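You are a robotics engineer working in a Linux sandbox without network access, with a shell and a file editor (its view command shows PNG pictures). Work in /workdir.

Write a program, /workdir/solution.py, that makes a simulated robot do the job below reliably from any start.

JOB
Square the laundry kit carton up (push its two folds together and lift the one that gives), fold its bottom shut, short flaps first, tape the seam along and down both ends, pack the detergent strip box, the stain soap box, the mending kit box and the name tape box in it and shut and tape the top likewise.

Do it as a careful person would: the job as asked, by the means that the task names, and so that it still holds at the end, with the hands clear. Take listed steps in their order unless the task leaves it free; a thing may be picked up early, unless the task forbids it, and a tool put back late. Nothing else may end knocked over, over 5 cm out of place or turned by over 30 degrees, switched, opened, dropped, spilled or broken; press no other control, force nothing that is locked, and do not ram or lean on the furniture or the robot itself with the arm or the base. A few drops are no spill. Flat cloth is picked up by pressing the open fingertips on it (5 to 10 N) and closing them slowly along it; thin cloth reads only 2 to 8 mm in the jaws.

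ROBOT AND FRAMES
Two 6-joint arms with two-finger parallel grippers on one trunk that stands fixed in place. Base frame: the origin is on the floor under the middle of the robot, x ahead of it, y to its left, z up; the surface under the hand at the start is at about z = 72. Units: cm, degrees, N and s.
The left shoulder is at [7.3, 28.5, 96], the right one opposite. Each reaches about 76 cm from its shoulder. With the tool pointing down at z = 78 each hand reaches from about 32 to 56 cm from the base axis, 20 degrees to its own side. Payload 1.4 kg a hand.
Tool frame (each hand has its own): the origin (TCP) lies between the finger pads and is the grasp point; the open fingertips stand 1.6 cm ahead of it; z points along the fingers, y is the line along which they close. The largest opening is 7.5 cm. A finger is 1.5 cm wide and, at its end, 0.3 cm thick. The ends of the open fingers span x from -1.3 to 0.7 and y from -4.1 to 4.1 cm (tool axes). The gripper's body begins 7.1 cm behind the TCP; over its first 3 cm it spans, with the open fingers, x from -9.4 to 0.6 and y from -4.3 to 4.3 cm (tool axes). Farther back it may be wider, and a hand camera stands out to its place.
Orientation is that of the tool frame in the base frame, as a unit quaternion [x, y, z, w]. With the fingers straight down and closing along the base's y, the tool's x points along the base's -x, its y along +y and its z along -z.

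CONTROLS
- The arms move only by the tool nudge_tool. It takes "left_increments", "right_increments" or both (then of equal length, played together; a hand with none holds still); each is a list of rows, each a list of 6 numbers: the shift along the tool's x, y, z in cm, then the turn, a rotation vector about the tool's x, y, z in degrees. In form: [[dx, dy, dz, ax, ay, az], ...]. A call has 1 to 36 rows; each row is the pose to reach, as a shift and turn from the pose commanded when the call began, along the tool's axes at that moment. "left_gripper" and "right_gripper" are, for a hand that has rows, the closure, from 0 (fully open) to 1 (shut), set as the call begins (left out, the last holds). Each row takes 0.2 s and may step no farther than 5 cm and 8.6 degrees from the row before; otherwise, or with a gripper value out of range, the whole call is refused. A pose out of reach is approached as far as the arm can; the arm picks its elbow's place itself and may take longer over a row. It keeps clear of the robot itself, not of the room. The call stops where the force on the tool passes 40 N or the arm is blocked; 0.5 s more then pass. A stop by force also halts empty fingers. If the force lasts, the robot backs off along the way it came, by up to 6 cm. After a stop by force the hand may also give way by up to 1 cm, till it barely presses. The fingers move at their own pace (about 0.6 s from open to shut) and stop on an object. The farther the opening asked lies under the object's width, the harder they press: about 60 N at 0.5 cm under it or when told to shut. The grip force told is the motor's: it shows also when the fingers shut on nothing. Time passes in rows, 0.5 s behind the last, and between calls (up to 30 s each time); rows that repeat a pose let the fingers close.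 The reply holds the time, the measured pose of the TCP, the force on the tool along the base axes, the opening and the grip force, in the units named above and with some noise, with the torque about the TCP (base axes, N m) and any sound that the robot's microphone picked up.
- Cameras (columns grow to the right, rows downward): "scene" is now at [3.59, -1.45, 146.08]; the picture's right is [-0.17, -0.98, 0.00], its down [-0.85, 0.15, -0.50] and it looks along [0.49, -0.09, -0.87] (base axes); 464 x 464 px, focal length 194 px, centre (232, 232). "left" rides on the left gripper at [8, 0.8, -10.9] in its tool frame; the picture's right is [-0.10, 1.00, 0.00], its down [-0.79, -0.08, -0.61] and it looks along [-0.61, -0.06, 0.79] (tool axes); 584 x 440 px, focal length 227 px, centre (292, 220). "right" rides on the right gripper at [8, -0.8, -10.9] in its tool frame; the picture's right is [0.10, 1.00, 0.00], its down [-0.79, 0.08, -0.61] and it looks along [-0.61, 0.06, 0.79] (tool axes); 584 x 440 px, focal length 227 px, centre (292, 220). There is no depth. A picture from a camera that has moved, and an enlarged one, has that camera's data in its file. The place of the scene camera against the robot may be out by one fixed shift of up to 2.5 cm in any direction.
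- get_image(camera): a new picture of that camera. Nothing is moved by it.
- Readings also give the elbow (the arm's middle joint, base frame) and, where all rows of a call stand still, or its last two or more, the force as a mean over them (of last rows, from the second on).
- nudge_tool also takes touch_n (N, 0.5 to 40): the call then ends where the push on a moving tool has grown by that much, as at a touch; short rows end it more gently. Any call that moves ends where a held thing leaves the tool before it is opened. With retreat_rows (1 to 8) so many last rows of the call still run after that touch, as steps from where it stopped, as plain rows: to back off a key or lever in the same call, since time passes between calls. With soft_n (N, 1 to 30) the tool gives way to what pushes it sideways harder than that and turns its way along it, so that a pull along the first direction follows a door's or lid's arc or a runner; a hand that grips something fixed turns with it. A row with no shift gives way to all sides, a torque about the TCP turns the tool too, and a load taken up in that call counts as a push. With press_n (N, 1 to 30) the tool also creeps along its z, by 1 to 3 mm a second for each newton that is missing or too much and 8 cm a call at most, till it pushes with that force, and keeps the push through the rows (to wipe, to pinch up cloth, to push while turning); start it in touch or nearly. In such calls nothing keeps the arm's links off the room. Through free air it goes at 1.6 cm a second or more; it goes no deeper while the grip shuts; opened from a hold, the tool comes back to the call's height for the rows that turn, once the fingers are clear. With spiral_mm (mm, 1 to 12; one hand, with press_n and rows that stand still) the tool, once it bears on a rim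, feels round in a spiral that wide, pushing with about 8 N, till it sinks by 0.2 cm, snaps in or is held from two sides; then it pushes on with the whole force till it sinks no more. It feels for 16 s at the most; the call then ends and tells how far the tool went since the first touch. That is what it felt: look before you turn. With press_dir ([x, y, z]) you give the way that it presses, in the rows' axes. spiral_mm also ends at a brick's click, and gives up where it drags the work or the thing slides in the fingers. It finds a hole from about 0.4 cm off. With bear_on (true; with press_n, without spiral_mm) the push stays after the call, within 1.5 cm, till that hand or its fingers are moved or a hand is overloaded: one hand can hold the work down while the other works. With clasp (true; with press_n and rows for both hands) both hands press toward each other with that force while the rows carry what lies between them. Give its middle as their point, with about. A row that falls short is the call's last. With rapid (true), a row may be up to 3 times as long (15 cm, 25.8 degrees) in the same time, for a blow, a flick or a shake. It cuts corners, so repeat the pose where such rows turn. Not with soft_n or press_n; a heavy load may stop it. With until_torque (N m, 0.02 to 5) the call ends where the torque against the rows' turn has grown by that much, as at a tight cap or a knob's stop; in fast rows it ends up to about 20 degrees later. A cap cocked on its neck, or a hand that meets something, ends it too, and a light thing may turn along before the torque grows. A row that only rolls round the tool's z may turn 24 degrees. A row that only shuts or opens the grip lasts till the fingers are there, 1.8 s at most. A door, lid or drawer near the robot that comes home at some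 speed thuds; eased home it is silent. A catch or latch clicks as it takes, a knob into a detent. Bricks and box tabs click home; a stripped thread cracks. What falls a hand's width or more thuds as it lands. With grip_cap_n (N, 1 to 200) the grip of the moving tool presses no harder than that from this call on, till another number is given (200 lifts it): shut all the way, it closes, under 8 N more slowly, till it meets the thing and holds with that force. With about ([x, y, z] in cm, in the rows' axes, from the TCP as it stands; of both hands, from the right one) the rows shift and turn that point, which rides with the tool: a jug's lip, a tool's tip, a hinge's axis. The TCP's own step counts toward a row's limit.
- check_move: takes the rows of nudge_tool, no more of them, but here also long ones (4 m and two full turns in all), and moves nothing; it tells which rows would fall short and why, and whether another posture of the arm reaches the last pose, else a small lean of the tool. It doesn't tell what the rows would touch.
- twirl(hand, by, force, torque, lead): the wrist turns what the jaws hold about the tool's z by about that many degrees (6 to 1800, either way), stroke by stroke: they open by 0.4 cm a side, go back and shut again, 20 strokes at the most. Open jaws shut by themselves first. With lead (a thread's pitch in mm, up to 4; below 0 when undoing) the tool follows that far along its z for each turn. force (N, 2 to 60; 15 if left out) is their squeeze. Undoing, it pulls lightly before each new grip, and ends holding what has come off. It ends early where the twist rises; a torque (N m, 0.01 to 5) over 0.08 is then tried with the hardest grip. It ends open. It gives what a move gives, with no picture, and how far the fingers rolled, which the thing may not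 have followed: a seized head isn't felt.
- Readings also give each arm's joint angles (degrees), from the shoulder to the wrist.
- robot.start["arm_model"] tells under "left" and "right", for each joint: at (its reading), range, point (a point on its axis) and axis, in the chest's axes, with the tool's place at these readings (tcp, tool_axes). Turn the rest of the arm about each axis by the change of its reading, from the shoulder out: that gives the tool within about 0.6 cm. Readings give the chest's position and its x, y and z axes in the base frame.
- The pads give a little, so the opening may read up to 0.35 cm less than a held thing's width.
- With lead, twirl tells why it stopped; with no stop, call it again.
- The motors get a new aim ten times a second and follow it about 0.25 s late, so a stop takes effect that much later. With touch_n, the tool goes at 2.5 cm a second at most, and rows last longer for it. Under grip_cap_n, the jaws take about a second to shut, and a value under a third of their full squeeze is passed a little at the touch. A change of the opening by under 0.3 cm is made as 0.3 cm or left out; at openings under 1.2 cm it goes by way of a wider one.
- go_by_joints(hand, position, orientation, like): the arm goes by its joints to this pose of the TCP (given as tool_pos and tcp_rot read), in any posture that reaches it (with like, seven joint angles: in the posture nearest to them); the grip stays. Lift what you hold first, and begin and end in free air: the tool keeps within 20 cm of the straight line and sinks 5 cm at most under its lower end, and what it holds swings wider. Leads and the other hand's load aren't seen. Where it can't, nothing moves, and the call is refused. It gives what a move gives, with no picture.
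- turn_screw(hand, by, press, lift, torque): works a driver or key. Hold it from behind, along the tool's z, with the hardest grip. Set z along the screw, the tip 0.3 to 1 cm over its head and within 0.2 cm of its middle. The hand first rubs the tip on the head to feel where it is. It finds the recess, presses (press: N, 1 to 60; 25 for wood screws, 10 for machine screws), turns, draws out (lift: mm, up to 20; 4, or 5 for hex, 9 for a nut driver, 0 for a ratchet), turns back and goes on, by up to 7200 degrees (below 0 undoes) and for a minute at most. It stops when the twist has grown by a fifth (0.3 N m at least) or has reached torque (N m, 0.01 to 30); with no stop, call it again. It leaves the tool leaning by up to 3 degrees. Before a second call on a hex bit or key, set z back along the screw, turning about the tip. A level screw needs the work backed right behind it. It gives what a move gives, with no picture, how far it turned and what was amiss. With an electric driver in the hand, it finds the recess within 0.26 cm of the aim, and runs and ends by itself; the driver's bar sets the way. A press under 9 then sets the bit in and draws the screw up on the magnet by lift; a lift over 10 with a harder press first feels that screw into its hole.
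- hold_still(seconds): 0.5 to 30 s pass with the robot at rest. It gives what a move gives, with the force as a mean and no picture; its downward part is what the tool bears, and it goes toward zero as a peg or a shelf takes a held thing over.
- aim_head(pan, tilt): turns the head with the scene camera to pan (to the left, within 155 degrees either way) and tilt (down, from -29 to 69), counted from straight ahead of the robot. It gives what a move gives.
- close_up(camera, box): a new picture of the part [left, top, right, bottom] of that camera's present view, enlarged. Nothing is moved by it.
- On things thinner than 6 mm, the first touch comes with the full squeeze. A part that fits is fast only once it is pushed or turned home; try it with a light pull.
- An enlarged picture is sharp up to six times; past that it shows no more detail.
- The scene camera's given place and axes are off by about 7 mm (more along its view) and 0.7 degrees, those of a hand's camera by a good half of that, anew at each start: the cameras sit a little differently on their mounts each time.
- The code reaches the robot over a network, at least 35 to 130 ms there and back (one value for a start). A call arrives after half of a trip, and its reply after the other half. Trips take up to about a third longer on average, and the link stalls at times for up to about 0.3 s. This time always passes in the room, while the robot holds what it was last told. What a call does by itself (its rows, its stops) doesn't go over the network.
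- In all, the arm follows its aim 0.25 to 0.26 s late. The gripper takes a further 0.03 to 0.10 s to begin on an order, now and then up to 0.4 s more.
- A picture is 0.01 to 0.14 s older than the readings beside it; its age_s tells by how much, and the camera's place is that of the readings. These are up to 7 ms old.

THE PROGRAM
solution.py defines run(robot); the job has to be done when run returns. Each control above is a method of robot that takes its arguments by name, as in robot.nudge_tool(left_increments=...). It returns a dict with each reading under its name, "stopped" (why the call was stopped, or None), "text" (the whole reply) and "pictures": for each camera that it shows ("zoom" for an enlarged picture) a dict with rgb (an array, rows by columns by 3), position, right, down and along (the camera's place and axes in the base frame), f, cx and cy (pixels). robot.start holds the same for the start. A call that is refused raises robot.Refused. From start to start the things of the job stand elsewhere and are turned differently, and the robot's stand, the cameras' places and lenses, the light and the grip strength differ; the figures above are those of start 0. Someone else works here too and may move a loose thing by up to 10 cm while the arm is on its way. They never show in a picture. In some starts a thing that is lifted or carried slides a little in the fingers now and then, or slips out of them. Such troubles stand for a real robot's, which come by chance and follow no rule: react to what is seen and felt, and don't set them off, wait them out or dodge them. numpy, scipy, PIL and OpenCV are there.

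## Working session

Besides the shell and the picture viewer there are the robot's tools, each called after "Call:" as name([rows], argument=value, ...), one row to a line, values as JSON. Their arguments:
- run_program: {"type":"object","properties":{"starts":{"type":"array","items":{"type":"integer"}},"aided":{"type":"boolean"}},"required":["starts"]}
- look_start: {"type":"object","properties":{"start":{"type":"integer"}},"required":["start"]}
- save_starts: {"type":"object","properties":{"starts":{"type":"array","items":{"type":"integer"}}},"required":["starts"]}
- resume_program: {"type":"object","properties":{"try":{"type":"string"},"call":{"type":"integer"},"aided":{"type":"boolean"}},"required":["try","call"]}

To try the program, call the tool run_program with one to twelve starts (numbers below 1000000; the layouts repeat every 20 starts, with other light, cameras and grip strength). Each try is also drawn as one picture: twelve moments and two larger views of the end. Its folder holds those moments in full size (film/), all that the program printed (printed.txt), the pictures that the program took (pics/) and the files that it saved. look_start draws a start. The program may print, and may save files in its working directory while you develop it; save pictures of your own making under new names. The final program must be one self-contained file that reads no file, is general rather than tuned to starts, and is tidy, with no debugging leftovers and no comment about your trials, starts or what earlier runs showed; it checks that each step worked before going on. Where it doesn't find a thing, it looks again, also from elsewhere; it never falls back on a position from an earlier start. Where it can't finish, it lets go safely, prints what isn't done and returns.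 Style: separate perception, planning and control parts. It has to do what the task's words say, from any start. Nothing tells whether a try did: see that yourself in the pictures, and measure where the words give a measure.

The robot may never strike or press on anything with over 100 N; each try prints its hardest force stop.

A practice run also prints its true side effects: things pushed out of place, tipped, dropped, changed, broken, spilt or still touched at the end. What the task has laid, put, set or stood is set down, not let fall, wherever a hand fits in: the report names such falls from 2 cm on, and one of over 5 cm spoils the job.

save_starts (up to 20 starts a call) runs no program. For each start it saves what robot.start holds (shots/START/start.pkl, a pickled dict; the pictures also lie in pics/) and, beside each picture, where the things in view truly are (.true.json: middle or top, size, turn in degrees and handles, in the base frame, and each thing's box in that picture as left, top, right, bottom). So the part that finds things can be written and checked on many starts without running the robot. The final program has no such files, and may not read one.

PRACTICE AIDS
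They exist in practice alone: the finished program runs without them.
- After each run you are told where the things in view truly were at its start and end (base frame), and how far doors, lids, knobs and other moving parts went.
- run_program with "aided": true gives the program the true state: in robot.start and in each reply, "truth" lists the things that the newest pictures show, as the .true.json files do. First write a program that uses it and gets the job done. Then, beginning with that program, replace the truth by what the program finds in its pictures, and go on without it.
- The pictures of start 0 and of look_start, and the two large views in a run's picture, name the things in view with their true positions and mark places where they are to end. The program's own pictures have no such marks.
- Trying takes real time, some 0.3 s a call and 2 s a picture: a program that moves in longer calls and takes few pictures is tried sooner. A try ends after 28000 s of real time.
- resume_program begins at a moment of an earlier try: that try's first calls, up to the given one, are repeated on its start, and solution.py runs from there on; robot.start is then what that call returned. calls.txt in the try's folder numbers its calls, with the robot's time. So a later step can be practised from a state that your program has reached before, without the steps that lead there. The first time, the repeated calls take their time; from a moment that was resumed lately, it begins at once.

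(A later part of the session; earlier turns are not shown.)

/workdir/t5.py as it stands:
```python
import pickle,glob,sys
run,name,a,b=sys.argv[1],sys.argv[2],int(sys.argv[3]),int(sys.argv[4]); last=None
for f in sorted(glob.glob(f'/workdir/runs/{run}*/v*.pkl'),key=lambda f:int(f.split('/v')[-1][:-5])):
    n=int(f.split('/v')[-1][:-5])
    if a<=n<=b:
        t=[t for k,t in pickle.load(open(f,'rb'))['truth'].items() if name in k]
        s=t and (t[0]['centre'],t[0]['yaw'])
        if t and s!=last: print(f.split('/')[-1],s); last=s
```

```bash
cd /workdir; cat lib/j_tape.py
```

```text
class Handling(Folding):
    """Finding the tape gun and moving it about with the right hand; a hold is the hand's pose along the gun's own axes."""
    WEIGHT, MASS_POINT = 4.7, np.array([-1.5, -1.2, 2.9])

    @staticmethod
    def hold_on(gun, flip, lean, tilt=0.0):
        """A hold on the handle from above; it lies farther back where the plate would be in the fingers' way."""
        point = apply(gun.frame, (-9.5 if gun.up == Gun.FLAT else -11.8, *Gun.HANDLE[1:]))
        return inv(gun.frame) @ pose(tool_down(gun['yaw'] + flip, lean), point + (0.035 * abs(tilt) - 0.6) * Z)

    @staticmethod
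    def reaching(gun, hold, tilt):
        """The hand's pose for a hold; if it comes tilted, the gun rolls into line as the fingers close."""
        T = gun.frame @ hold
        return turned(T, gun.foot[:3, 0], tilt, T[:3, 3])

    def bearing(self, gun, hold, push=(0, 0, 0)):
        """The command that holds the gun at a pose against its weight and pushes with its roller."""
        kin, back = self.right.kin, inv(hold)
        return kin.straining(kin.straining(gun @ hold, self.WEIGHT * Z, apply(back, self.MASS_POINT)), push, apply(back, Gun.ROLLER))

    def gun_spots(self, yaws, up=Gun.FLAT):
        """Places for the gun on the right part of the board."""
        spots = [Gun(*apply(self.board.foot, [x, y, 0])[:2], self.board['yaw'] + yaw, up)
                 for x, y, yaw in itertools.product(range(-6, 13, 3), range(-39, -14, 3), yaws)]
        return [gun for gun in spots if (np.abs(apply(inv(self.board.foot), gun.balls()[2:, :3])[:, :2]) < (16, 43)).all()]

    def find_gun(self):
        """Find the gun near where it was last known, however it has come to rest."""
        others, views = self.loose([self.gun]), []
        for attempt in range(5):
            last, (T, half) = self.gun, self.gun.bounds()
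            points = apply(T, CORNERS * (half + np.array([2, 3, 0]) * (1 + 2 * attempt)))
            taken = [view.posture for view in views if view.camera == 'right']
            fresh = self.look_from('right', points, unlike=taken, near=22 + 3 * attempt, far=38 + 4 * attempt), self.overview(points, 12)
            views = views[-2:] + [view for view in fresh if view is not None]
            fits = [fitted(last, views, 12, 30, others)]
            if fits[0][1] < 0.7:
                fits += [fitted(Gun(last['x'], last['y'], 0, up), views, 20 + 6 * attempt, 180, others) for up in Gun.STANCES]
            found, rating = max(fits, key=lambda fit: fit[1])
            if rating > 0.42:
                self.gun = found
            if rating > 0.7 - 0.06 * attempt:
                return
        raise Failed('the tape gun is not found')

    def take_gun(self, hold, tilt=0.0):
        arm, T = self.right, self.reaching(self.gun, hold, tilt)
        self.go('right', shifted(T, 8 * Z), 6.0)
        self.confirm(self.gun)
        self.move(right=shifted(T, 3 * Z), speed=10)
        self.servo(right=T, tries=2, speed=6)
        self.move(right=arm.aim, grip={'right': 0.0}, hold=4)
        print('  width', arm.width, arm.force.round())
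        if not -0.6 < arm.width - (2.2 if self.gun.up in (Gun.FLAT, Gun.FLIPPED) else 3.4) < 1.1:
            self.release('right', 6.0, shifted(T, 9 * Z))
            raise Upset('the tape gun was not gripped')
        arm.held, arm.hold, arm.load, self.gun = self.gun, hold, placed(inv(hold), Gun.BALLS + [0, 0, 0, 0.7]), None
        self.move(right=[self.bearing(shifted(T @ inv(hold), up * Z), hold) for up in (1, 5 + 0.1 * abs(tilt))], speed=6)

    def release(self, side, opening, way):
        arm = self.arms[side]
        arm.held, arm.load = None, None
        self.move(**{side: arm.aim}, grip={side: opening}, grip_cap_n=200, hold=3)
        self.move(**{side: way}, speed=10)

    def lay_gun(self, gun):
        """Set the gun down; one that is set down on a slant settles in the stance that it leans to."""
        hold, T = self.right.hold, gun.frame
        self.go('right', self.bearing(shifted(T, 6 * Z), hold), speed=15)
        self.move(right=self.bearing(shifted(T, 2.5 * Z), hold), speed=8)
        self.servo(right=shifted(T @ hold, 1.5 * Z), tries=1, speed=6)
        self.move(right=[self.bearing(T, hold), T @ hold], speed=2, hold=1, touch_n=16)
        self.gun = Gun(gun['x'], gun['y'], gun['yaw'], max(Gun.STANCES, key=lambda up: np.dot(up, gun.up)))
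        out = self.right.aim @ pose(p=-4.5 * Z)
        self.release('right', 5.6, [out, shifted(out, 5 * Z)])

    def holds(self, gun):
        """The ranked ways (flip, lean, tilt) to take the gun where it is."""
        options = [(cost + 0.05 * abs(choice[2]), choice) for cost, choice in variants((0, 180), (10, 25, -5, -20, 40, -35), (0, 12, -12, 24, -24))]

        def way(*choice):
            return [shifted(self.reaching(gun, self.hold_on(gun, *choice), choice[2]), up * Z) for up in (0, 8)]

        roll = Cluster(gun.balls()[4:] - [0, 0, 0, 3 if gun.up == Gun.FLAT else 1])
        return self.ranked('right', options, way, 6.0, but=[self.gun], avoid=[roll])

    def plan_move(self, goals):
        """The room left, the best hold and tilt to take the gun with, and the best of some goals (cost, gun) for that hold."""
        plans, untilted = [], {option[2][:2]: option for option in self.holds(self.gun)[::-1]}
        for merit, left, choice, _ in untilted.values():
            hold = self.hold_on(self.gun, *choice)
            put = self.ranked('right', [(cost, (goal, goal.frame)) for cost, goal in goals], lambda _, T: [T @ hold, shifted(T @ hold, 6 * Z)],
                              5.0, but=[self.gun], load=placed(inv(hold), Gun.BALLS))[0]
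            plans.append((min(merit, put[0]) + 0.3 * (merit + put[0]), min(left, put[1]), (hold, choice[2]), put[2][0]))
        return max(plans, key=lambda plan: plan[0])[1:]

    def plan_righting(self):
        """A move that rolls the gun about its length, toward lying on its plate."""
        toward, rolls = (Gun.ON_BACK, (82, 76)) if self.gun.up == Gun.FLIPPED else (Gun.FLAT, (66, 56, 48))
        middle = apply(self.board.foot, [2, -28, 0])
        return self.plan_move([(0.5 * i + 0.08 * math.dist(middle, spot.foot[:3, 3]), spot) for i, roll in enumerate(rolls) for spot in
                               self.gun_spots(range(0, 360, 30), np.multiply(self.gun.up, cos(roll)) + np.multiply(toward, sin(roll)))])

    def topple(self, thing, half, height, cost):
        """Push a thing that stands on edge over with a fingertip, at some height; `cost` rates its own y (1) or the opposite way."""
        def way(toward, yaw, lean):
            R, ahead = tool_down(yaw, lean), thing.foot[:3, 1] * toward
            start = thing.foot[:3, 3] + height * Z - ahead * (half + bulge(R, ahead, 2.0))
            return [tip_at(R, start + ahead * along + up * Z) for along, up in ((-2, 6), (-2, 0), (2.8 + 0.55 * height, 0), (2.8 + 0.55 * height, 6))]

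        costs = {toward: cost(toward) for toward in (1, -1)}
        options = [(price + costs[choice[0]], choice) for price, choice in variants(costs, (0, 30, -30, 60, -60, -90), (15, 0, 30, 45, 55))]
        side, (_, left, choice, _) = max(((side, self.ranked(side, options, way, but=[thing])[0]) for side in self.arms), key=lambda plan: plan[1][0])
        print('  topple', side, round(left, 1), choice, costs)
        if left < -1.0:
            raise Stuck(f'the {thing.name} is out of reach')
        self.go(side, way(*choice)[0], 0.0)
        self.move(**{side: way(*choice)[1:3]}, speed=4, hold=3)
        self.move(**{side: way(*choice)[3]}, speed=8)

    def topple_gun(self):
        """Tip the gun over to the side where it stays on the board and can be taken."""
        def cost(toward):
            T = turned(self.gun.frame, self.gun.foot[:3, 0], -90 * toward, apply(self.gun.foot, [0, 2.6 * toward, 0]))
            fallen = Gun(*apply(T, Gun.MIDDLE * Z)[:2], heading(T[:3, 0]), Gun.FLAT if T[2, 2] > 0 else Gun.FLIPPED)
            free = min(obstacle.distance(fallen.balls()) for obstacle in self.obstacles([self.gun]))
            beyond = (np.abs(apply(inv(self.board.foot), fallen.foot[:3, 3])[:2]) - (16, 44)).max()
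            return 1.5 * (fallen.up == Gun.FLIPPED) + np.clip([-self.holds(fallen)[0][1], -free, beyond], 0, 6).sum()

        self.topple(self.gun, 2.9, 9.0, cost)

    def shove_gun(self):
        """Push the gun toward where the right hand can take it."""
        def cost(gun):
            ends = apply(gun.frame, [Gun.HANDLE - 5 * X, Gun.MIDDLE * Z])
            off_board = np.maximum(np.abs(apply(inv(self.board.foot), ends)[:, :2]) - (9, 38), 0).sum()
            off_reach = np.maximum(np.abs(np.linalg.norm(ends[:, :2] - self.right.kin.base, axis=1) - 34) - 8, 0).sum()
            return off_board + 0.6 * off_reach + 0.5 * self.crowding(gun, [Block(T, half + 5) for T, half in [self.carton.bounds()]])

        self.gun = self.shove(self.gun, cost, (3, 6))

    def plan_toward(self, goal):
        """A move of the gun to a goal or, failing that, to where it comes nearer to it."""
        if self.gun.up != Gun.FLAT:
            return self.plan_righting()
        plan = self.plan_move([(0.0, goal)])
        if plan[0] < -0.5:
            return self.plan_move([(np.dot(gap(spot.foot, goal.foot), (0.05, 0.02)), spot) for spot in self.gun_spots(range(0, 360, 30))])
        return plan

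    def move_gun(self, goal, askew=12.0):
        """Bring the gun to a place, and see that it lies there on its plate."""
        for moves in range(14):
            distance, angle = gap(self.gun.frame, goal.frame)
            if distance < 2.8 and angle < askew:
                return
            if not moves:
                self.find_gun()
            left, hold, place = self.plan_toward(goal)
            if left < -0.5:
                self.margin = -3.5
                left, hold, place = self.plan_toward(goal)
            print('  gun', self.gun.up, np.round(list(self.gun.values.values())), round(left, 1), hold[1], np.round(list(place.values.values())), np.round(place.up, 2))
            try:
                if left < -0.5:
                    self.topple_gun() if self.gun.up in (Gun.ON_BACK, Gun.ON_BELLY) else self.shove_gun()
            except Stuck:
                if left < -3.0:
                    raise
                left = 0.0
            if left >= -0.5:
                self.take_gun(*hold)
                self.lay_gun(place)
            self.margin = 0.0
            self.find_gun()
        raise Failed('the tape gun does not get to its place')


class Taping(Handling):
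    """Working the tape gun with the right hand while the left one holds the flaps down."""
    WORKING = pose(tool_down(180, -25), [-10, -2.6, 2.3])  # the hold to tape with
    # The roller's way: how far along the seam and how high over the lid, the gun's slope, and the push along and up in N.
    STRIP = ((17.8, -3.5, 83, 0, 0), (16, -5, 84, 0, 0), (12.6, -5, 84, -5, 0), (12.6, -2.8, 82, -4, 1), (12.6, 1, 79, -2.2, 1),
             (10.7, 1.25, 76, -1, -7), (8, 1.25, 72, -1.5, -8), (4.5, 1.25, 67, -1, -8), (-5, 1.25, 55, -1.5, -8), (-5, 14, 55, 0, 0))
    laid = None

    @staticmethod
    def gun_on(S, along, up, slope, aside=0.0):
        """The gun's pose with its roller at a place over the seam S."""
        u, v = cos(slope) * X - sin(slope) * Z, sin(slope) * X + cos(slope) * Z
        return S @ tip_at(np.column_stack([u, v, np.cross(u, v)]), [along, aside, PLY + up], Gun.ROLLER)

    def holding(self, S, yaw, lean, up=0.5, force=0.0, along=-7.0):
        return self.left.kin.straining(S @ tip_at(tool_down(yaw, lean), [along, 0, up]), -force * Z)

    def taping_room(self, carton):
        """The room left when this carton is taped, and the left hand's turn and lean for it."""
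        S, load = self.seam(carton), placed(inv(self.WORKING), Gun.BALLS)
        limits = dict(but=[self.carton, self.gun], touch=[Block(*carton.changed(**dict.fromkeys(Carton.UPPER, 90)).bounds())])
        _, right, _, q = self.ranked('right', variants(), lambda: [self.gun_on(S, *step[:3]) @ self.WORKING for step in self.STRIP],
                                     load=load, **limits)[0]
        _, left, choice, _ = self.ranked('left', variants((0, 10, -10), (45, 55, 35)), lambda *c: [self.holding(S, *c, 1.5), self.holding(S, *c, 7, 0, -11)],
                                         OPEN, avoid=[Cluster(self.right.kin.balls(q[7], 2.3, load))], **limits)[0]
        return min(left, right), choice

    def taping_spot(self):
        """The carton where it is best taped: with room to spin it, and turned so that the gun works over the board."""
        middle = self.work_place()
        spots = [self.carton.changed(x=middle[0] + x, y=middle[1] + y, yaw=yaw)
                 for x in (0, -2.5, 2.5) for y in (0, -3, -6, 3) for yaw in (-42, -50, -58, -66)]

        def merit(spot):
            spinning = min(self.clearance(spot.changed(yaw=yaw)) for yaw in range(0, 180, 30))
            far = max(0.0, math.dist(spot.foot[:2, 3], self.left.kin.base) - 54)
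            cost = 0.08 * math.dist(middle, spot.foot[:2, 3]) + 0.6 * far + 0.05 * abs(spot['yaw'] + 61)
            return min(self.taping_room(spot)[0], 3.0) + min(spinning, 2.5) - cost

        return max(spots, key=merit)

    def gun_place(self, carton):
        """Where the gun can lie so that the right hand takes it both ways, clear of the spinning carton."""
        spinning = Cluster(np.array([[carton['x'], carton['y'], BOARD_Z + z, 15.0] for z in (0, 8, 16)]))
        options = [(0.01 * (gun['yaw'] - self.board['yaw']) + 0.04 * math.dist(apply(inv(self.board.foot), gun.foot[:3, 3]), (4, -32, 0))
                    + 0.3 * max(0.0, 5 - spinning.distance(gun.balls())), (gun,))
                   for gun in self.gun_spots(range(0, 100, 8)) if spinning.distance(gun.balls()) > 0]

        def way(gun):
            return [shifted(gun.frame @ hold, up * Z) for hold in (self.hold_on(gun, 0, 10), self.WORKING) for up in (0, 9)]

        return self.plan('right', options, way, opening=5.5, but=[self.gun, self.carton], avoid=[spinning])[0]

    def resting_place(self, home):
        """A place for the gun close to where it lay at first, where the hand has room to let go of it."""
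        middle = apply(home.foot, [-3.6, -1, 0])
        places = [(0.06 * abs(turn) + 0.6 * abs(out), shifted(turned(home.foot, Z, turn, middle), out * self.board.foot[:3, 0]))
                  for turn in (0, 8, -8, 14, -14, 19, -19) for out in (0, 1.5)]
        guns = [(cost, Gun(*T[:2, 3], heading(T[:3, 0]))) for cost, T in places]
        return max(guns, key=lambda option: min(self.plan_move([(0.0, option[1])])[0], 3.0) - option[0])[1]

    def lay_strip(self, rack):
        """Lay one strip up the far end wall and along the seam, well past its middle.

        If it came off the roll in one piece, `laid` is where the carton stood for it."""
        S, (_, choice), off = self.seam(), self.taping_room(self.carton), np.zeros(5)

        def roller(*steps):
            return [self.bearing(self.gun_on(S, *step[:3]), self.WORKING, S[:3, :3] @ (step[3], 0, step[4])) for step in steps + off]

        def rolled():
            return apply(inv(S) @ self.right.pose @ inv(self.WORKING), Gun.ROLLER)[::2] - (0, PLY)

        self.go('left', self.holding(S, *choice, 9), OPEN)
        self.confirm(self.carton)
        self.servo(self.holding(S, *choice, 5.5), tries=1)
        self.move([self.holding(S, *choice, 2), self.holding(S, *choice, 0.5, 7)], speed=4, hold=2)
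        print('  hold', self.left.force.round(), end=' ')
        self.move(self.left.kin.straining(self.left.aim, -np.clip(21 - self.left.force[2], 0, 12) * Z), speed=3, hold=2)
        print(self.left.force.round())
        self.left.busy, self.carton = True, self.carton.changed(**dict.fromkeys(Carton.UPPER, 90))
        self.find_gun()
        distance, angle = gap(self.gun.frame, rack.frame)
        if distance > 4.5 or angle > 20:
            raise Upset('the tape gun has been moved')
        self.take_gun(self.WORKING)
        self.go('right', *roller(self.STRIP[0]), speed=15)
        self.move(right=roller(self.STRIP[1]), speed=8, hold=2)
        self.move(right=roller(self.STRIP[2]), speed=3, hold=2)
        wall, self.heard = rolled()[0], []
        off[0] = np.clip(wall - self.STRIP[2][0], -1.5, 1.5)
        self.move(right=roller(self.STRIP[3]), speed=3)
        for up in np.arange(-1.8, 4, 0.55):  # feel for the edge: a roller that flies over it breaks the tape
            self.move(right=roller((self.STRIP[4][0], up, *self.STRIP[4][2:])), speed=2, hold=1)
            print('  edge', round(up, 1), rolled(), self.heard[-1:])
            if rolled()[0] < wall - 0.9:
                break
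        off[1] = np.clip(rolled()[1] - self.STRIP[5][1], -2, 2)
        self.move(right=roller(*self.STRIP[5:8]), speed=3, hold=1)
        print('  lid', rolled(), self.heard)
        whole = 'rip' in str(self.heard) and 'snap' not in str(self.heard) and rolled()[0] < self.STRIP[6][0]
        self.left.busy = False
        self.move([self.holding(S, *choice, 2.5), self.holding(S, *choice, 7, 0, -11)], speed=8)
        self.make_way('left', self.right.kin.balls(self.right.kin.solve(np.array(roller(*self.STRIP[7:]))), 2.3, self.right.load))
        if rolled()[0] < self.STRIP[6][0]:
            self.move(right=roller(self.STRIP[8]), speed=3, hold=1)
        self.move(right=roller((rolled()[0] - off[0], *self.STRIP[9][1:])), speed=6)
        self.laid = self.carton.foot if whole else None
        self.lay_gun(rack)

    def shows_tape(self, views):
        """Whether tape is seen up to the seam's far end; looks from elsewhere while a part of that is hidden."""
        seen, banded = taped(self.seam(), views)
        for _ in range(2):
            if banded.mean() < 0.85 and not seen.all():
                views = views + self.watch(self.carton, elsewhere=True)
                seen, banded = taped(self.seam(), views)
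        print('  taped', seen.sum(), banded.sum())
        return banded.sum() > 0.85 * seen.sum()

    def tape_end(self, spot, yaw, rack):
        """Turn one end of the carton away from the robot and tape the seam from there."""
        self.move_gun(rack)
        if self.laid is None:
            self.shift_to(spot['x'], spot['y'], yaw)
            self.lay_strip(rack)
        views = self.find_carton(self.carton, 4, 10)
        whole, self.laid = self.laid is not None and gap(self.laid, self.carton.foot)[0] < 3, None
        for name in ('long+', 'long-'):
            self.carton = scan(self.carton, name, (90, 55), views)
        if not whole or min(self.carton['long+'], self.carton['long-']) < 90 or not self.shows_tape(views):
            raise Upset('the tape does not lie as it should')
```

```bash
cd /workdir; for s in 30 33; do echo == $s; tail -42 runs/137_start$s/log.txt | cut -c1-200; done
```

```text
== 30
  fit deterg 0.13 4 0
  fit deterg 0.54 4 2
  fit deterg 0.33 4 1
  fit deterg 0.35 4 0
  pack deter -3.5 (0, 1.3, -6, 7)
  shove deter right 0.9 [ 6.  -2.3  0. ] 3 [52. 22. 52.] 5.1 3.2
  stroke [-0.2 -0.3 -0.6] [-1.  0. -0.]
[ 0.1  0.1 -0.1] [ 0. -0. -0.]
  inside 0.0 0.0 0.0 0.0
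  fit deterg 0.0 2 2
  fit deterg 0.0 2 1
  fit deterg 0.21 2 0
  fit deterg 0.07 4 2
  fit deterg 0.01 4 1
  fit deterg 0.0 4 0
  fit deterg 0.06 4 1
  fit deterg 0.09 4 0
  pack deter -2.1 (0, 1.3, 0, 7)
  shove deter right 1.2 [ 6.  -1.9  0. ] 3 [53. 22. 53.] 6.9 3.1
  confirm detergent strip box 0.66 0.84 [ 1.  10.7] 2
  stroke [ 0.1  0.  -0.4] [-0. -0.  2.]
[ 0.1  0.  -0.1] [1. 0. 1.]
  inside 0.0 0.0 0.0 0.0
  fit deterg 0.0 2 2
  fit deterg 0.0 2 1
  fit deterg 0.06 2 0
  fit deterg 0.21 4 2
  fit deterg 0.03 4 1
  fit deterg 0.0 4 0
  fit deterg 0.41 4 2
  fit deterg 0.06 4 1
  fit deterg 0.03 4 0
  fit deterg 0.43 4 2
  fit deterg 0.32 4 1
  fit deterg 0.03 4 0
  pack deter -3.8 (0, -2.6, -6, -7)
  shove deter right -0.2 [ 6.  -0.4  0. ] 3 [54. 22. 54.] 4.2 3.7
  confirm detergent strip box 0.74 0.86 [0.9 8.3] 2
  stroke [-0.  -0.1 -0.4] [-2. -1.  3.]
[1.7 0.3 0.3] [11.  4. -0.]
#780 1678s pack 30,-27,78/-35 Bt=-14 Rb=92 | 32,-25/-24 90,-26,-20,35,-23 
Stopped: the detergent strip box is not packed. Not done: pack the four boxes; fold the top shut; tape the top; put the tape gun back.
== 33
  tip {-548: np.float64(2.3)}
  pinch 9.0 9.3 22.2
#404 L p=38.0,1.5,81.5 c=38.0,1.5,81.5 F=-0,0,-0 R p=34.4,-21.1,81.5 c=34.4,-21.1,81.5 F=-1,-1,-1 Bb=91 Lb=99 Rb=99  STOP in row 3 (left hand): the force on the tool passed its limit a
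#413 880s <lambd 37,-9,78/81 | 37,-10/80 90,0,0,0,0 
  fill left 36 -7 -22
  pair 0.7 ((60, 38, 0, 0.6), (60, 50, -30, 0.3))
  pair -99.0 ((0, 38, 0, 0.6), (60, 38, 30, 0.3))
  pinch 5.0 3.1 22.6
  pinch 7.8 7.2 22.4
#432 921s shift_ 35,-7,78/-23 | 35,-7/-23 90,0,0,0,0 
#462 961s open_w 35,-7,78/-22 Bt=-20 Ft=-20 Lt=-33 Rt=-31 | 35,-7/-24 90,-29,-21,3,-20 
  pack deter 0.7 (0, 1.3, 24, 0)
  stow [ 1.3 24.  18.   3.8] depth 0.3
  inside 6.5 0.0 0.0 0.0
#485 1004s pack 35,-7,78/-22 Rb=92 | 35,-7/-24 90,-29,-21,3,-20 
  fit stain  0.48 2 1
  fit stain  0.49 2 0
  pack stain 1.6 (0, 1.3, 12, 0)
  confirm stain soap box 0.63 0.62 [0.3 6. ] 2
  stow [ 1.3 12.  13.   2.2] depth 0.1
  inside 7.6 2.8 0.0 0.0
#506 1041s pack 35,-7,78/-22 | 35,-7/-24 90,-29,-21,3,-20 
  pack mendi 0.5 (0, 1.3, 18, 7)
  confirm carton 0.32 0.84 [ 6.9 29. ] 3
the carton has been moved; trying again
!! limit left [ 54.  45.  39.  75. 110.  24.]
  pair -99.0 ((-60, 38, -30, 0.3), (0, 28, 0, 0.6))
  pair -0.9 ((-60, 50, 30, 0.3), (-60, 28, 0, 0.6))
  pair -2.2 ((-90, 28, -30, 0.6), (60, 38, -30, 0.3))
  pair -1.3 ((-90, 50, 30, 0.3), (-60, 38, 0, 0.9))
  pair -0.8 ((-90, 28, 0, 0.6), (30, 28, -30, 0.9))
  pair -99.0 ((0, 28, 0, 0.6), (-90, 38, 30, 0.6))
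  pair -99.0 ((-60, 38, -30, 0.9), (0, 28, 0, 0.6))
  pair -0.9 ((-60, 50, 30, 0.3), (-60, 28, 0, 0.6))
  pair -3.9 ((-60, 38, -30, 0.9), (-90, 28, -30, 0.3))
  pair -1.3 ((-90, 50, 30, 0.3), (-60, 38, 0, 0.9))
  pair -1.0 ((-90, 28, -30, 0.6), (30, 28, -30, 0.6))
  pair -99.0 ((0, 28, 0, 0.6), (-90, 38, 30, 0.6))
  pair -0.6 ((60, 50, -30, 0.6), (30, 28, -30, 0.9))
  pair -99.0 ((0, 28, 0, 0.6), (-90, 38, 30, 0.6))
#534 1097s pack 41,-5,78/-53 Ft=-15 Lb=96 Lt=-14 | 42,-6/-54 90,-29,-21,3,-20 
Stopped: the hands cannot shift the carton. Not done: pack the four boxes; fold the top shut; tape the top; put the tape gun back.
```

```bash
cd /workdir; grep -v "^  pair\|^  fit\|^  edge\|^  pinch" runs/137_start30/log.txt | cut -c1-170 | head -75; ls runs/137_start30 | head -20; grep -n "def shove" -A48 lib/g_square.py
```

```text
#27 75s begin | 31,-26/45 2,0,0,0,0 
  shove carto right 2.5 [-18.6  -8.9   0. ] 6.5 [-86.  10. -41.] 13.5 4.8
  stroke [ 0.  -0.1 -0.7] [-1. -1.  4.]
#35 R p=23.2,-46.2,73.0 c=23.2,-46.2,73.0 F=0,0,2 Lw=2  STOP in row 4 (right hand): the force on the tool passed its limit 
[-8.1 -2.  -0.3] [0. 0. 2.]
  bring [-1.   1.6  0. ] 1 (np.float64(-0.9034807218578731), (0, 30, 22), (0, -7))
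  shove carto right 2.9 [-18.6  -8.9   0. ] 6.5 [-84.  10. -39.] 12.8 4.2
  stroke [-0.  -0.1 -0.8] [ 0. -1.  2.]
#51 R p=23.8,-46.2,73.0 c=23.8,-46.2,73.0 F=-2,-1,5 w=0.98 Lw=2  STOP in row 4 (right hand): the force on the tool passed its limit 
[-8.1 -2.4 -0.3] [-2. -1.  5.]
  bring [-0.9  1.9  0. ] 1 (np.float64(-0.8090441816209601), (0, 30, 22), (0, -7))
  shove carto right 3.1 [-18.6  -8.9   0. ] 6.5 [-83.  10. -38.] 12.3 3.8
  stroke [-0.  -0.  -0.8] [ 1. -1. -0.]
#67 R p=24.9,-45.8,72.8 c=24.9,-45.8,72.8 F=-1,-1,1 Lw=2  STOP in row 4 (right hand): the force on the tool passed its limit 
[-7.5 -2.2 -0.4] [-1. -1.  1.]
  bring [-1.   2.5  0. ] 3 (np.float64(-0.7291062277443303), (0, 30, 22), (0, -7))
  shove carto right 3.7 [-18.6  -8.9   0. ] 6.5 [ 53.  10. -37.] 11.2 2.9
  stroke [-0.   0.  -0.8] [-1.  1.  4.]
[-0.2  0.1 -0.2] [-0. -1. -1.]
  bring [-3.3  4.   0. ] 24 (np.float64(1.6646596810283985), (0, 10, 13), (-25, -7))
#92 214s clear_ | 31,-22/69 2,0,0,0,0 
  folds 1.7 (0, 10, 13) (-25, -7)
  push 10 0.09 [4. 7. 3.] [-2. -9. -0.]
  push 10 0.02 [-0. 10.  1.] [-3. -8. -1.]
  push 2 -0.16 [-1.  1.  8.] [-1. -2.  0.]
  push 27 0.05 [ 7. 25. 10.] [ -7. -22.   0.]
  push 27 0.07 [ 8. 25.  8.] [ -6. -22.   1.]
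#125 298s square 36,-15,81/63 | 37,-16/62 92,0,0,0,0 
  stand right 2.3 [ 3. 50. -1. 44.] [-80.  35. -17.] 1.6
#143 342s stand 35,-16,86/16 Bb=-12 Lw=87 | 35,-17/16 93,0,0,0,0 
  shorts [3. 1. 0.] [-6.  1.  2.] -4.9 None
#240 556s <lambd 34,-17,86/-6 Bb=54 Fb=53 Lb=101 Lw=92 Rb=99 | 34,-17/-7 90,90,52,90,53 
  tape 35 -17 -58 3.3 [ 26. -45.  43.]
  gun (0, 0, 1) [ 11. -53. -45.] 1.3 0 [ 26. -45.  43.] [0 0 1]
  confirm tape gun 0.7 0.79 [0.9 7. ] 2
  width 5.94 [ 1. -7. 34.]
the tape gun was not gripped; trying again
  gun (0, 0, 1) [ 11. -53. -45.] 2.0 12 [ 26. -45.  43.] [0 0 1]
  width 3.23 [-10.  -3.  29.]
  hold [-0. -0.  9.]
[ 0. -0. 17.]
  confirm tape gun 0.61 0.68 [0. 3.] 3
  width 2.18 [-0. -1.  0.]
  lid [2.47 0.14] ['rip', 'rip, rip, rip, rip']
  taped 9 9
#352 826s tape_e 34,-17,86/-51 Bb=91 Fb=91 | 34,-17/-53 90,90,90,90,90 rip snap
  hold [-5.  7. 17.]
[-4.  8. 20.]
the tape gun has been moved; trying again
  gun (0, 0, 1) [ 26. -44.  44.] 2.8 0 [ 26. -45.  43.] [0 0 1]
  confirm tape gun 0.73 0.75 [0.1 1. ] 3
  width 2.18 [ 0. -0.  1.]
  hold [-4.  7. 18.]
[-5.  6. 20.]
  confirm tape gun 0.65 0.69 [0.5 3. ] 3
  width 2.18 [-0. -1.  1.]
  lid [ 3.54 -0.01] ['rip', 'rip, rip, rip, rip, rip']
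  taped 9 9
#473 1092s tape_e 34,-18,86/-56 | 35,-19/-57 90,90,90,90,90 rip snap
  tip {-556: np.float64(1.5), -376: np.float64(0.1)}
  tip {-562: np.float64(2.3)}
#522 1187s <lambd 27,-15,78/75 | 27,-15/74 90,0,0,0,0 
  fill right 30 -26 -32.992645280237085
#554 1254s shift_ 30,-26,78/-31 Lb=98 | 31,-26/-32 90,0,0,0,0 
#578 L p=18.7,-19.5,87.8 c=18.7,-19.5,87.8 F=7,-5,4 R p=44.2,-34.5,86.8 c=45.7,-35.9,86.6 F=-3,3,2 Bb=91 Bt=-19 Ft=-19 Lb=98 Lt=-33 Rb=96 Rt=-50  STOP ow 3: the arm would
#586 1301s open_w 30,-20,78/-11 Bt=-19 Ft=-19 Lt=-18 Rb=96 Rt=-27 | 30,-20/-13 90,-26,-20,35,-23 
  pack deter -0.1 (0, -2.6, 12, -7)
  stow [-2.6 12.  13.   1.4] depth 3.5
something in the carton is in the way of the detergent strip box; trying again
  pack deter -1.6 (0, 1.3, 18, -7)
  shove deter right 1.6 [6.  0.4 0. ] 6 [105.  34.  15.] 13.1 10.1
  confirm detergent strip box 0.7 0.81 [0.7 0. ] 3
  stroke [-0.2 -0.1 -0.7] [ 0.  0. -1.]
[-0.2 -0.  -0.2] [ 2.  0. -2.]
  pack deter -3.6 (0, 0, 0, -7)
calls.txt
film
film.png
grip.txt
log.txt
pics
printed.txt
solution.py
state.pkl
v000l.pkl
v000l.png
v000r.pkl
v000r.png
v000s.pkl
v000s.png
v004r.pkl
v004r.png
v007r.pkl
v007r.png
v010r.pkl
75:    def shove(self, thing, cost, lengths):
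76-        """Push a flat thing by an edge with a fingertip, in the way that lowers its `cost` most; returns it as it should then lie."""
77-        gyration, edges = thing.edges()
78-        body = Cluster(thing.balls() - [0, 0, 0, 0.8]) if isinstance(thing, Gun) else Block(*thing.bounds())
79-
80-        def moved(point, normal, _, length):
81-            lever = np.cross(point, normal)[2]
82-            advance = length / (1 + lever ** 2 / gyration)
83-            turn = math.degrees(advance * lever / gyration)
84-            x, y, _ = apply(thing.foot, rot(Z, turn / 2) @ normal * advance)
85-            return thing.changed(x=x, y=y, yaw=thing['yaw'] + turn)
86-
87-        def way(push, yaw, lean, toward):
88-            (point, normal, top, length), R = push, leant(yaw, lean, toward)
89-            depth = min(0.75 * top, 1.6)
90-            behind = bulge(R, thing.foot[:3, :3] @ normal, depth)
91-            steps = (0, -1.3, top), (0, behind + 1.6, top + 1.2), (0, behind + 1.6, top - depth), *((s, behind, top - depth) for s in (0, 0.5, 1))
92-            return [tip_at(R, apply(moved(*push[:3], s * length).foot, point - normal * out + up * Z)) for s, out, up in steps]
93-
94-        pushes, plans = sorted(((*edge, length) for edge in edges for length in lengths), key=lambda push: cost(moved(*push))), []
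95-        for push in (push for push in pushes if cost(moved(*push)) < cost(thing) - 0.3):
96-            for side, arm in self.arms.items():
97-                azimuth = heading(apply(thing.foot, push[0])[:2] - arm.kin.base)
98-                options = variants([push], azimuth + np.array([0, 45, -45, 90, -90]), (10, 22, 34, 45, 55), (azimuth, azimuth - 45 * arm.way, 180))
99-                merit, left, choice, _ = self.ranked(side, options, way, but=[thing], touch=[body])[0]
100-                plans.append((min(left, 2.0) + 0.1 * merit, left, choice, side))
101-            if max(plan[1] for plan in plans) > 2.0:
102-                break
103-        _, left, choice, side = max(plans, key=lambda plan: plan[0], default=(0, -99, None, None))
104-        if left < -0.5:
105-            raise Stuck(f'the {thing.name} cannot be pushed within reach')
106-        push = choice[0]
107-        print('  shove', thing.name[:5], side, round(left, 1), push[0].round(1), push[3], np.round(choice[1:]), round(cost(thing), 1), round(cost(moved(*push)), 1))
108-        self.stroke(side, thing, way(*choice))
109-        return moved(*push)
110-
111-    def stroke(self, side, thing, way):
112-        """Feel for a flat thing's top, go down beside it and push it along."""
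113-        arm = self.arms[side]
114-        self.make_way(self.other(side).side, arm.kin.balls(arm.kin.solve(np.array(way))))
115-        self.go(side, shifted(way[0], 4 * Z), 0.0)
116-        self.confirm(thing)
117-        self.servo(**{side: shifted(way[0], 1.8 * Z)}, tries=2, speed=6)
118-        self.move(**{side: shifted(arm.aim, -3.2 * Z)}, speed=2, touch_n=5)
119-        lag = arm.aim[:3, 3] - arm.pose[:3, 3] + np.clip(arm.tip[2] - apply(way[0], TIP)[2], -0.8, 0.8) * Z
120-        print('  stroke', lag.round(1), arm.force.round(), end=' ')
121-        self.move(**{side: [shifted(way[0], lag + 1.2 * Z), shifted(way[1], lag)]}, speed=5)
122-        if not self.move(**{side: [shifted(T, lag) for T in way[2:]]}, speed=3.5, hold=2):
123-            self.servo(**{side: way[-1]}, tries=2, within=0.6, limit=12, sideways=True, speed=3.5)
```

```bash
cd /workdir; grep -n "^#57[0-9]\|^#58[0-9]\|^#60" runs/137_start30/log.txt | cut -c1-420; python3 t5.py 137_start30 "detergent strip box" 554 780 | head -30; ls runs/137_start30 | grep "^v5[5-9].*png\|^v60.*png" | tr '\n' ' '; grep -n "def open_wide" -A36 lib/i_flaps.py
```

```text
128:#578 L p=18.7,-19.5,87.8 c=18.7,-19.5,87.8 F=7,-5,4 R p=44.2,-34.5,86.8 c=45.7,-35.9,86.6 F=-3,3,2 Bb=91 Bt=-19 Ft=-19 Lb=98 Lt=-33 Rb=96 Rt=-50  STOP ow 3: the arm would meet the robot's body; short by 0.7 cm and q=[ 72.  34.  85.  31.  75. -28.] q=[-15.  18. 108.  40.  62. -65.]
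129:#586 1301s open_w 30,-20,78/-11 Bt=-19 Ft=-19 Lt=-18 Rb=96 Rt=-27 | 30,-20/-13 90,-26,-20,35,-23 
v554r.pkl ([59.1, -16.5, 74.3], 22.0)
v615s.pkl ([30.9, -24.8, 94.0], -30.0)
v631s.pkl ([58.7, -16.6, 74.3], 22.0)
v650r.pkl ([52.5, -18.4, 74.3], 23.0)
v681r.pkl ([49.6, -19.2, 74.3], 24.0)
v694r.pkl ([48.6, -21.9, 74.3], 37.0)
v713r.pkl ([49.4, -23.1, 74.3], 25.0)
v737r.pkl ([49.2, -23.1, 74.3], 25.0)
v758r.pkl ([49.3, -23.3, 74.3], 23.0)
v552s.png v553l.png v554r.png v557s.png v558l.png v559r.png v569s.png v570l.png v571r.png v584s.png v585l.png v586r.png v589s.png v590l.png v591r.png v601s.png v602l.png v603r.png v605r.png v606s.png v608s.png v609r.png 73:    def open_wide(self):
74-        """Flare all four flaps, to let a hand in between them."""
75-        self.flare_longs()
76-        self.flare(self.plan_shorts, self.FLARE, 5)
77-        self.find_flaps(-28, -12)
78-
79-    def give_way(self):
80-        """Take both fingertips off flaps that do not fold."""
81-        away = unit((self.left.tip - self.right.tip) * (1, 1, 0))
82-        self.move(*([shifted(arm.pose, arm.way * out * away + up * Z) for out, up in ((0.5, 0), (3, 1.5), (3, 9))] for arm in self.arms.values()), speed=8)
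83-        return False
84-
85-    def ends(self):
86-        """The short flaps by the hand that folds them."""
87-        return dict(zip(self.arms, ('short-', 'short+')[::1 if self.seam()[:3, 0] @ self.carton.foot[:3, 0] > 0 else -1]))
88-
89-    def fold_shorts(self, packed):
90-        """Fold the short flaps far past the level, so that they stay there; False if they jam.
91-
92-        In the packed carton the far one goes only as far as the goods."""
93-        flared = np.radians([max(0.0, -self.carton[name]) for name in self.ends().values()])
94-        out = 13.5 + FLAP * np.sin(flared)
95-        start = (out + 0.4, 10.0, 36), (out, FLAP * np.cos(flared) - 1.85, 36)
96-        left, right = self.plan_shorts(start + self.SHORT + (((6.9, 6.3), (-2.7, 1.2), 22),) * packed)
97-        self.approach(left, right, start)
98-        self.servo(*left(start[1]), *right(start[1]), tries=1)
99-        if not self.march(left(*self.SHORT[:5]), right(*self.SHORT[:5])):
100-            return self.give_way()
101-        if packed:
102-            self.move(right=right(*self.SHORT[5:7]), speed=2, touch_n=7)
103-        why = self.move(left(*self.SHORT[5:]), None if packed else right(*self.SHORT[5:]), speed=3, hold=2, touch_n=24)
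104-        print('  shorts', self.left.force.round(), self.right.force.round(), round(self.right.tip[2] - self.seam()[2, 3], 1), str(why)[:70])
105-        leaving, ways = [(7.4, -3.0, 19), (7.0, 0, 25), (7.0, 4, 30), (7.0, 11, 40)], {'left': left, 'right': right}
106-
107-        def way_out(side):
108-            return ways[side](leaving[int(self.arms[side].tip[2] - self.seam()[2, 3] > -2.7)], *leaving[1:])
109-
```

```bash
cd /workdir; cat dry.py top.py why.py t3.py | head -120; cat mkj; grep -h "robot's body" runs/1[0-3]*/log.txt | wc -l; grep -h "robot's body" runs/137_start20/calls.txt | head -2 | cut -c1-400; sed -n 1,60p lib/dbg.py
```

```text
exec(open('/workdir/off.py').read())
for f in sorted(glob.glob('/workdir/lib/[g-m]_*.py')): exec(open(f).read())
def layout(s,cls):
    class R: start=pickle.load(open(f'/workdir/shots/{s}/start.pkl','rb'))
    T={}
    for k in (s,s+20):
      for f in glob.glob(f'/workdir/shots/{k}/pics/*.true.json'):
        j=json.load(open(f)); j=j if isinstance(j,list) else j.get('things',j)
        for t in j: T[t['name']]=t
    g=cls(R); b=T['black work board']; g.board=Board(*b['centre'][:2],b['yaw']+90); g.margin=0
    g.gun=Gun(*apply(g.board.foot,[4.05,-32.05,0])[:2],g.board['yaw'])
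    g.packets={n:Packet(*T[n]['centre'][:2],T[n]['yaw'],n) for n in Packet.KINDS if n in T}
    x,y,_=apply(g.board.foot,[-1,1,0]); g.carton=Carton(x,y,g.board['yaw']+90,'lying')
    return g
def state(run,n):
    src=open('/workdir/lib/dbg.py').read(); exec(src[src.index('def flat(o)'):src.index('def mark(')],globals())
    d=glob.glob(f'/workdir/runs/{run}*')[0]
    class R: start=pickle.load(open(f"/workdir/shots/{int(d.split('start')[1])%40}/start.pkl",'rb'))
    g=Job(R); S=pickle.load(open(d+'/state.pkl','rb')); n=max(k for k in S if k<=n)
    g.__dict__.update(unflat(pickle.loads(S[n]))); g.left,g.right=g.arms['left'],g.arms['right']; g.upsets=0; [o.__dict__.setdefault("up",Gun.FLAT) for o in (g.gun,g.home) if o is not None]; return g
def topview(g,extra=(),size=560,marks=()):
    im=np.full((size,size,3),255,np.uint8); k=size/125
    P=lambda p:(int((45-p[1])*k),int((95-p[0])*k))
    def poly(pts,c,t=1): cv2.polylines(im,[np.array([P(p) for p in pts])],True,c,t,cv2.LINE_AA)
    def box(T,h,c,t=1):
        pts=apply(T,CORNERS*h)[:,:2].astype(np.float32); poly(cv2.convexHull(pts)[:,0],c,t)
    for x in range(-20,100,10): cv2.line(im,P((x,45)),P((x,-80)),(235,235,235)); cv2.putText(im,str(x),(0,P((x,0))[1]),0,.35,(0,0,0))
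    for y in range(-80,50,10): cv2.line(im,P((95,y)),P((-30,y)),(235,235,235)); cv2.putText(im,str(y),(P((0,y))[0],size-3),0,.35,(0,0,0))
    box(g.board.foot,[17,44,0],(0,0,0)); box(PLATFORM.T,PLATFORM.half,(120,120,120),2)
    poly(apply(g.board.foot,[[19.5,34,0],[19.5,-34,0]]),(0,160,0))
    for a in g.arms.values():
        for r in (30,46.5,57.5): cv2.circle(im,P(a.kin.base),int(r*k),(255,200,200) if a.side=='left' else (200,200,255),1,cv2.LINE_AA)
        cv2.circle(im,P(a.kin.base),int(6*k),(0,0,0),1)
    for t,c in [(t,(30,90,160)) for t in g.loose()]+[(t,(200,0,200)) for t in extra]:
        if isinstance(t,Gun):
            for b in t.balls(): cv2.circle(im,P(b),int(b[3]*k),c,1,cv2.LINE_AA)
        else:
            for T,h in zip(*t.parts()): box(T,h,c)
    for m in marks: cv2.circle(im,P(m),3,(0,0,255),-1)
    return im
def rotated(s,cls=None):
    g=layout(s,cls or Job)
    if s in (0,9,10): g.gun=Gun(*apply(g.board.foot,[4.05,-32.05,0])[:2],g.board['yaw'])
    g.carton=g.carton.changed(spread=2)
    if s==16: x,y,_=apply(g.board.foot,[4.2,4,0]); g.carton=Carton(x,y,g.board['yaw']+105,'lying',spread=2)
    return g
def why(g,side,poses,opening=0.0,but=(),load=None):
    kin=g.arms[side].kin; out=[]
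    for T in poses:
        q=kin.solve(T); balls=kin.balls(q,opening,load)
        d={'lim':kin.margin(q)/5,'wr':(70-abs(q[4]-90))/5,'sh':Cluster(np.array([[*kin.base,z,6.] for z in (92,96)])).distance(balls[:HAND_BALLS+4]),'plat':PLATFORM.distance(balls)}
        for i,o in enumerate(g.obstacles(but)): d[f'o{i}']=o.distance(balls)
        k=min(d,key=lambda k:np.nan_to_num(d[k],nan=-99)); out.append(f"{k}={d[k]:.1f}"+(f"{q.round()}" if k in('lim','wr') else ''))
    return ' '.join(out)
exec(open('/workdir/t_flat.py').read().split("if __name__")[0]); exec(open('why.py').read())
def mock(g):
    g.stroke=g.take=lambda *a:None; g.set_down=lambda side,p:g.packets.__setitem__(p.name,p); g.find_packet=lambda n:g.packets[n]
    def ft(e,*a,**k): g.carton=e
    g.find_tube=g.find_carton=ft
    def carry(*a): print('c',end='')
    g.find_gun=lambda:None; g.take_gun=lambda *a:None; g.lay_gun=lambda p:setattr(g,'gun',p)
    g.carry=carry; ps=g.plan_shift
    def plan_shift(a,b):
        r=ps(a,b); print(f"[{b['yaw']-a['yaw']:.0f}:{r[0]:.1f}]",end=''); return r
    g.plan_shift=plan_shift
def dry(s):
    g=rotated(s); mock(g); print('==',s); g.home=g.gun; ims=[]
    g.clear_work_place(); g.bring_out(); ims.append(topview(g,size=400))
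    B=g.floor_wall(); B=B@pose(p=[np.clip((LYING_X - B[0, 3]) / B[0, 0], 0, max(0.0, 19.8 - g.farthest(g.carton))),0,0])
    g.carton=g.tube_on(B[:3,3],g.carton['yaw'],90); g.make_way=stop; p=g.work_place()
    try: g.stand_up(p)
    except Stop: pass
    g.carton=Carton(*p,-19,'stilts',**dict.fromkeys(Carton.UPPER,90)); print('  place',p.round(),apply(inv(g.board.foot),[*p,0])[:2].round(1),round(g.spinning_room(p),1))
    for stance in ('stilts','upright'):
        g.carton=Carton(*p,-19,stance,**dict.fromkeys(Carton.UPPER,90))
        spot=g.taping_spot(); print('  tape',spot.foot[:2,3].round(),spot['yaw'],round(g.taping_room(spot)[0],1),end=' ')
        if stance=='stilts':
            rack=g.gun_place(spot); print('rack',np.round(list(rack.values.values()))); g.move_gun(rack)
        try:
            for t in (0,-180): g.shift_to(spot['x'],spot['y'],spot['yaw']+t)
        except Failed as e: print(e)
        print()
        if stance=='stilts':
            g.carton=Carton(*p,0,'upright'); side,sp=g.packing_spot(); g.carton=sp; print('  fill',side,sp.foot[:2,3].round(),sp['yaw'],end=' '); ims.append(topview(g,size=400))
            for n in Packet.KINDS:
                for attempt in range(6):
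                    left=g.plan_packing(side,g.packets[n])[1]; print(n[:4],round(left,1),end=' ')
                    if left < -0.3 and attempt < 2 or left < -1.5: g.relay(g.packets[n],side)
                    else: break
                del g.packets[n]
            print()
    r=g.resting_place(g.home); print('  home',np.round(gap(r.foot,g.home.foot),1)); g.move_gun(r)
    return np.vstack(ims)
cv2.imwrite('v/m.png',np.hstack([dry(s) for s in eval(sys.argv[1])]))
#!/bin/bash
cd /workdir; ./mk a_ b_ c_ d_ e_ f_ g_ h_ i_ j_ k_ m_ dbg ${1:-x4}
112


# ---- development aids (not part of the final program)
import pickle, time
np.set_printoptions(precision=2, suppress=True, linewidth=170)
_call, _play = Rig.call, Rig.play
Rig.n = 0; Rig.VERBOSE = False
def call(self, name, **kw):
    self.n += 1
    r = _call(self, name, **kw)
    self.truth = {t['name'].replace('laundry kit carton', 'c'): t for t in r.get('truth') or []} or getattr(self, 'truth', {})
    return r
def play(self, rows, grip, options):
    for side, way in rows.items():
        k = self.arms[side].kin; q = k.solve(np.array(way)); m = k.margin(q)
        if m.min() < 1.1: print('!! limit', side, q[m.argmin()].round())
    held = self.right.load is not None and isinstance(self.right.held, Gun)
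    try: why = _play(self, rows, grip, options)
    finally:
        t = self.truth.get('red tape gun')
        if held and t:
            a, r = self.right, self.reply; F = inv(a.pose @ inv(a.hold)); f = lambda v: ','.join(f'{x:.1f}' for x in v)
            with open('grip.txt', 'a') as o: o.write(f"#{self.n} {r['t']:.0f}s rows={len(rows.get('right', []))} z={a.pose[2, 3]:.0f} up={f(F[:3, 2])} h={f(apply(F, t['handles'][0]))} c={f(apply(F, t['centre']))} F={f(a.force)} ff={r['right_finger_force']} w={a.width} {r.get('heard', '')} {str(r['stopped'] or '')[:90]}\n")
    if self.VERBOSE or (why and 'touch_n' not in options):
        s = f"#{self.n}"
        for side in rows:
            a = self.arms[side]
            F = inv(getattr(self, 'ref', np.eye(4))); pt = TIP; f = lambda v: ','.join(f'{x:.1f}' for x in v)
            s += f" {side[0].upper()} p={f(apply(F @ a.pose, pt))} c={f(apply(F @ a.aim, pt))} F={','.join(f'{x:.0f}' for x in F[:3, :3] @ a.force)}" + (f" w={a.width}" if a.width > .1 else '')
        s += ''.join(f" {n.split()[1][0].upper()}{n.split()[2][0]}={t['now']:.0f}" for n, t in sorted(self.truth.items()) if 'now' in t and (n == 'c left wall' and abs(t['now'] - 90) > 3 or n.endswith('flap') and abs(t['now'] - self.__dict__.setdefault('was', {}).get(n, 0)) > 3 and not self.was.update({n: t['now']})))
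        C = true_frame(self) if getattr(self, 'body', 0) else None
        if C is not None and self.body == 2: s += f" C={f(apply(F, C[:3, 3])[:2])}/{wrapped(heading(F[:3, :3] @ C[:3, 1]), 180):.0f}" + (f" tilt={math.degrees(math.acos(min(1, abs(C[2, 0])))):.0f}" if abs(C[2, 0]) < .999 else '')
        elif C is not None: s += f" C={f(C[:3, 3])} top={f(C[:3, 0])} tilt={math.degrees(math.asin(np.clip(C[2, 0], -1, 1))):.0f} seam={wrapped(heading(C[:3, 1]), 180):.0f}/{math.degrees(math.asin(np.clip(C[2, 1], -1, 1))):.0f}"
        print(s, self.reply.get('heard', ''), ('STOP ' + why[8:70] + ''.join(f' q={self.arms[s].q.round()}' for s in rows if 'meet' in why)) if why else '')
    return why
Rig.call, Rig.play = call, play
_view_of = Cell.view_of
def view_of(self, camera, picture):
    v = _view_of(self, camera, picture); v.n = self.n
    name = f'v{self.n:03d}{camera[0]}'
    cv2.imwrite(name + '.png', v.rgb[..., ::-1])
    pickle.dump(dict(pic={k: x for k, x in picture.items() if k != 'rgb'}, T=v.T, clear=np.packbits(v.clear), cam=camera, truth=getattr(self, 'truth', {}), board=self.board and self.board.values,
                     carton=self.carton and (self.carton.values, self.carton.stance), posture=getattr(v, 'posture', None), tag=getattr(self, 'tag', '')), open(name + '.pkl', 'wb'))
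    return v
Cell.view_of = view_of
SKIP = ('steps', 'robot', 'lenses', 'reply', 'saved')
def flat(o):
    if isinstance(o, (Shape, Arm, Kinematics)): return ('obj', type(o).__name__, flat(o.__dict__))
    if isinstance(o, dict): return {k: flat(v) for k, v in o.items()}
    return o
def unflat(o):
    if isinstance(o, tuple) and len(o) == 3 and isinstance(o[0], str) and o[0] == 'obj':
        x = object.__new__(globals()[o[1]]); x.__dict__.update(unflat(o[2])); return x
    if isinstance(o, dict): return {k: unflat(v) for k, v in o.items()}
    return o
def mark(self, tag=''):
    self.saved = getattr(self, 'saved', {})
    self.saved[self.n] = pickle.dumps(flat({k: v for k, v in self.__dict__.items() if k not in SKIP + ('left', 'right')}))
    pickle.dump(self.saved, open('state.pkl', 'wb'))
def resumed(cls, robot, run='', at=None):
```

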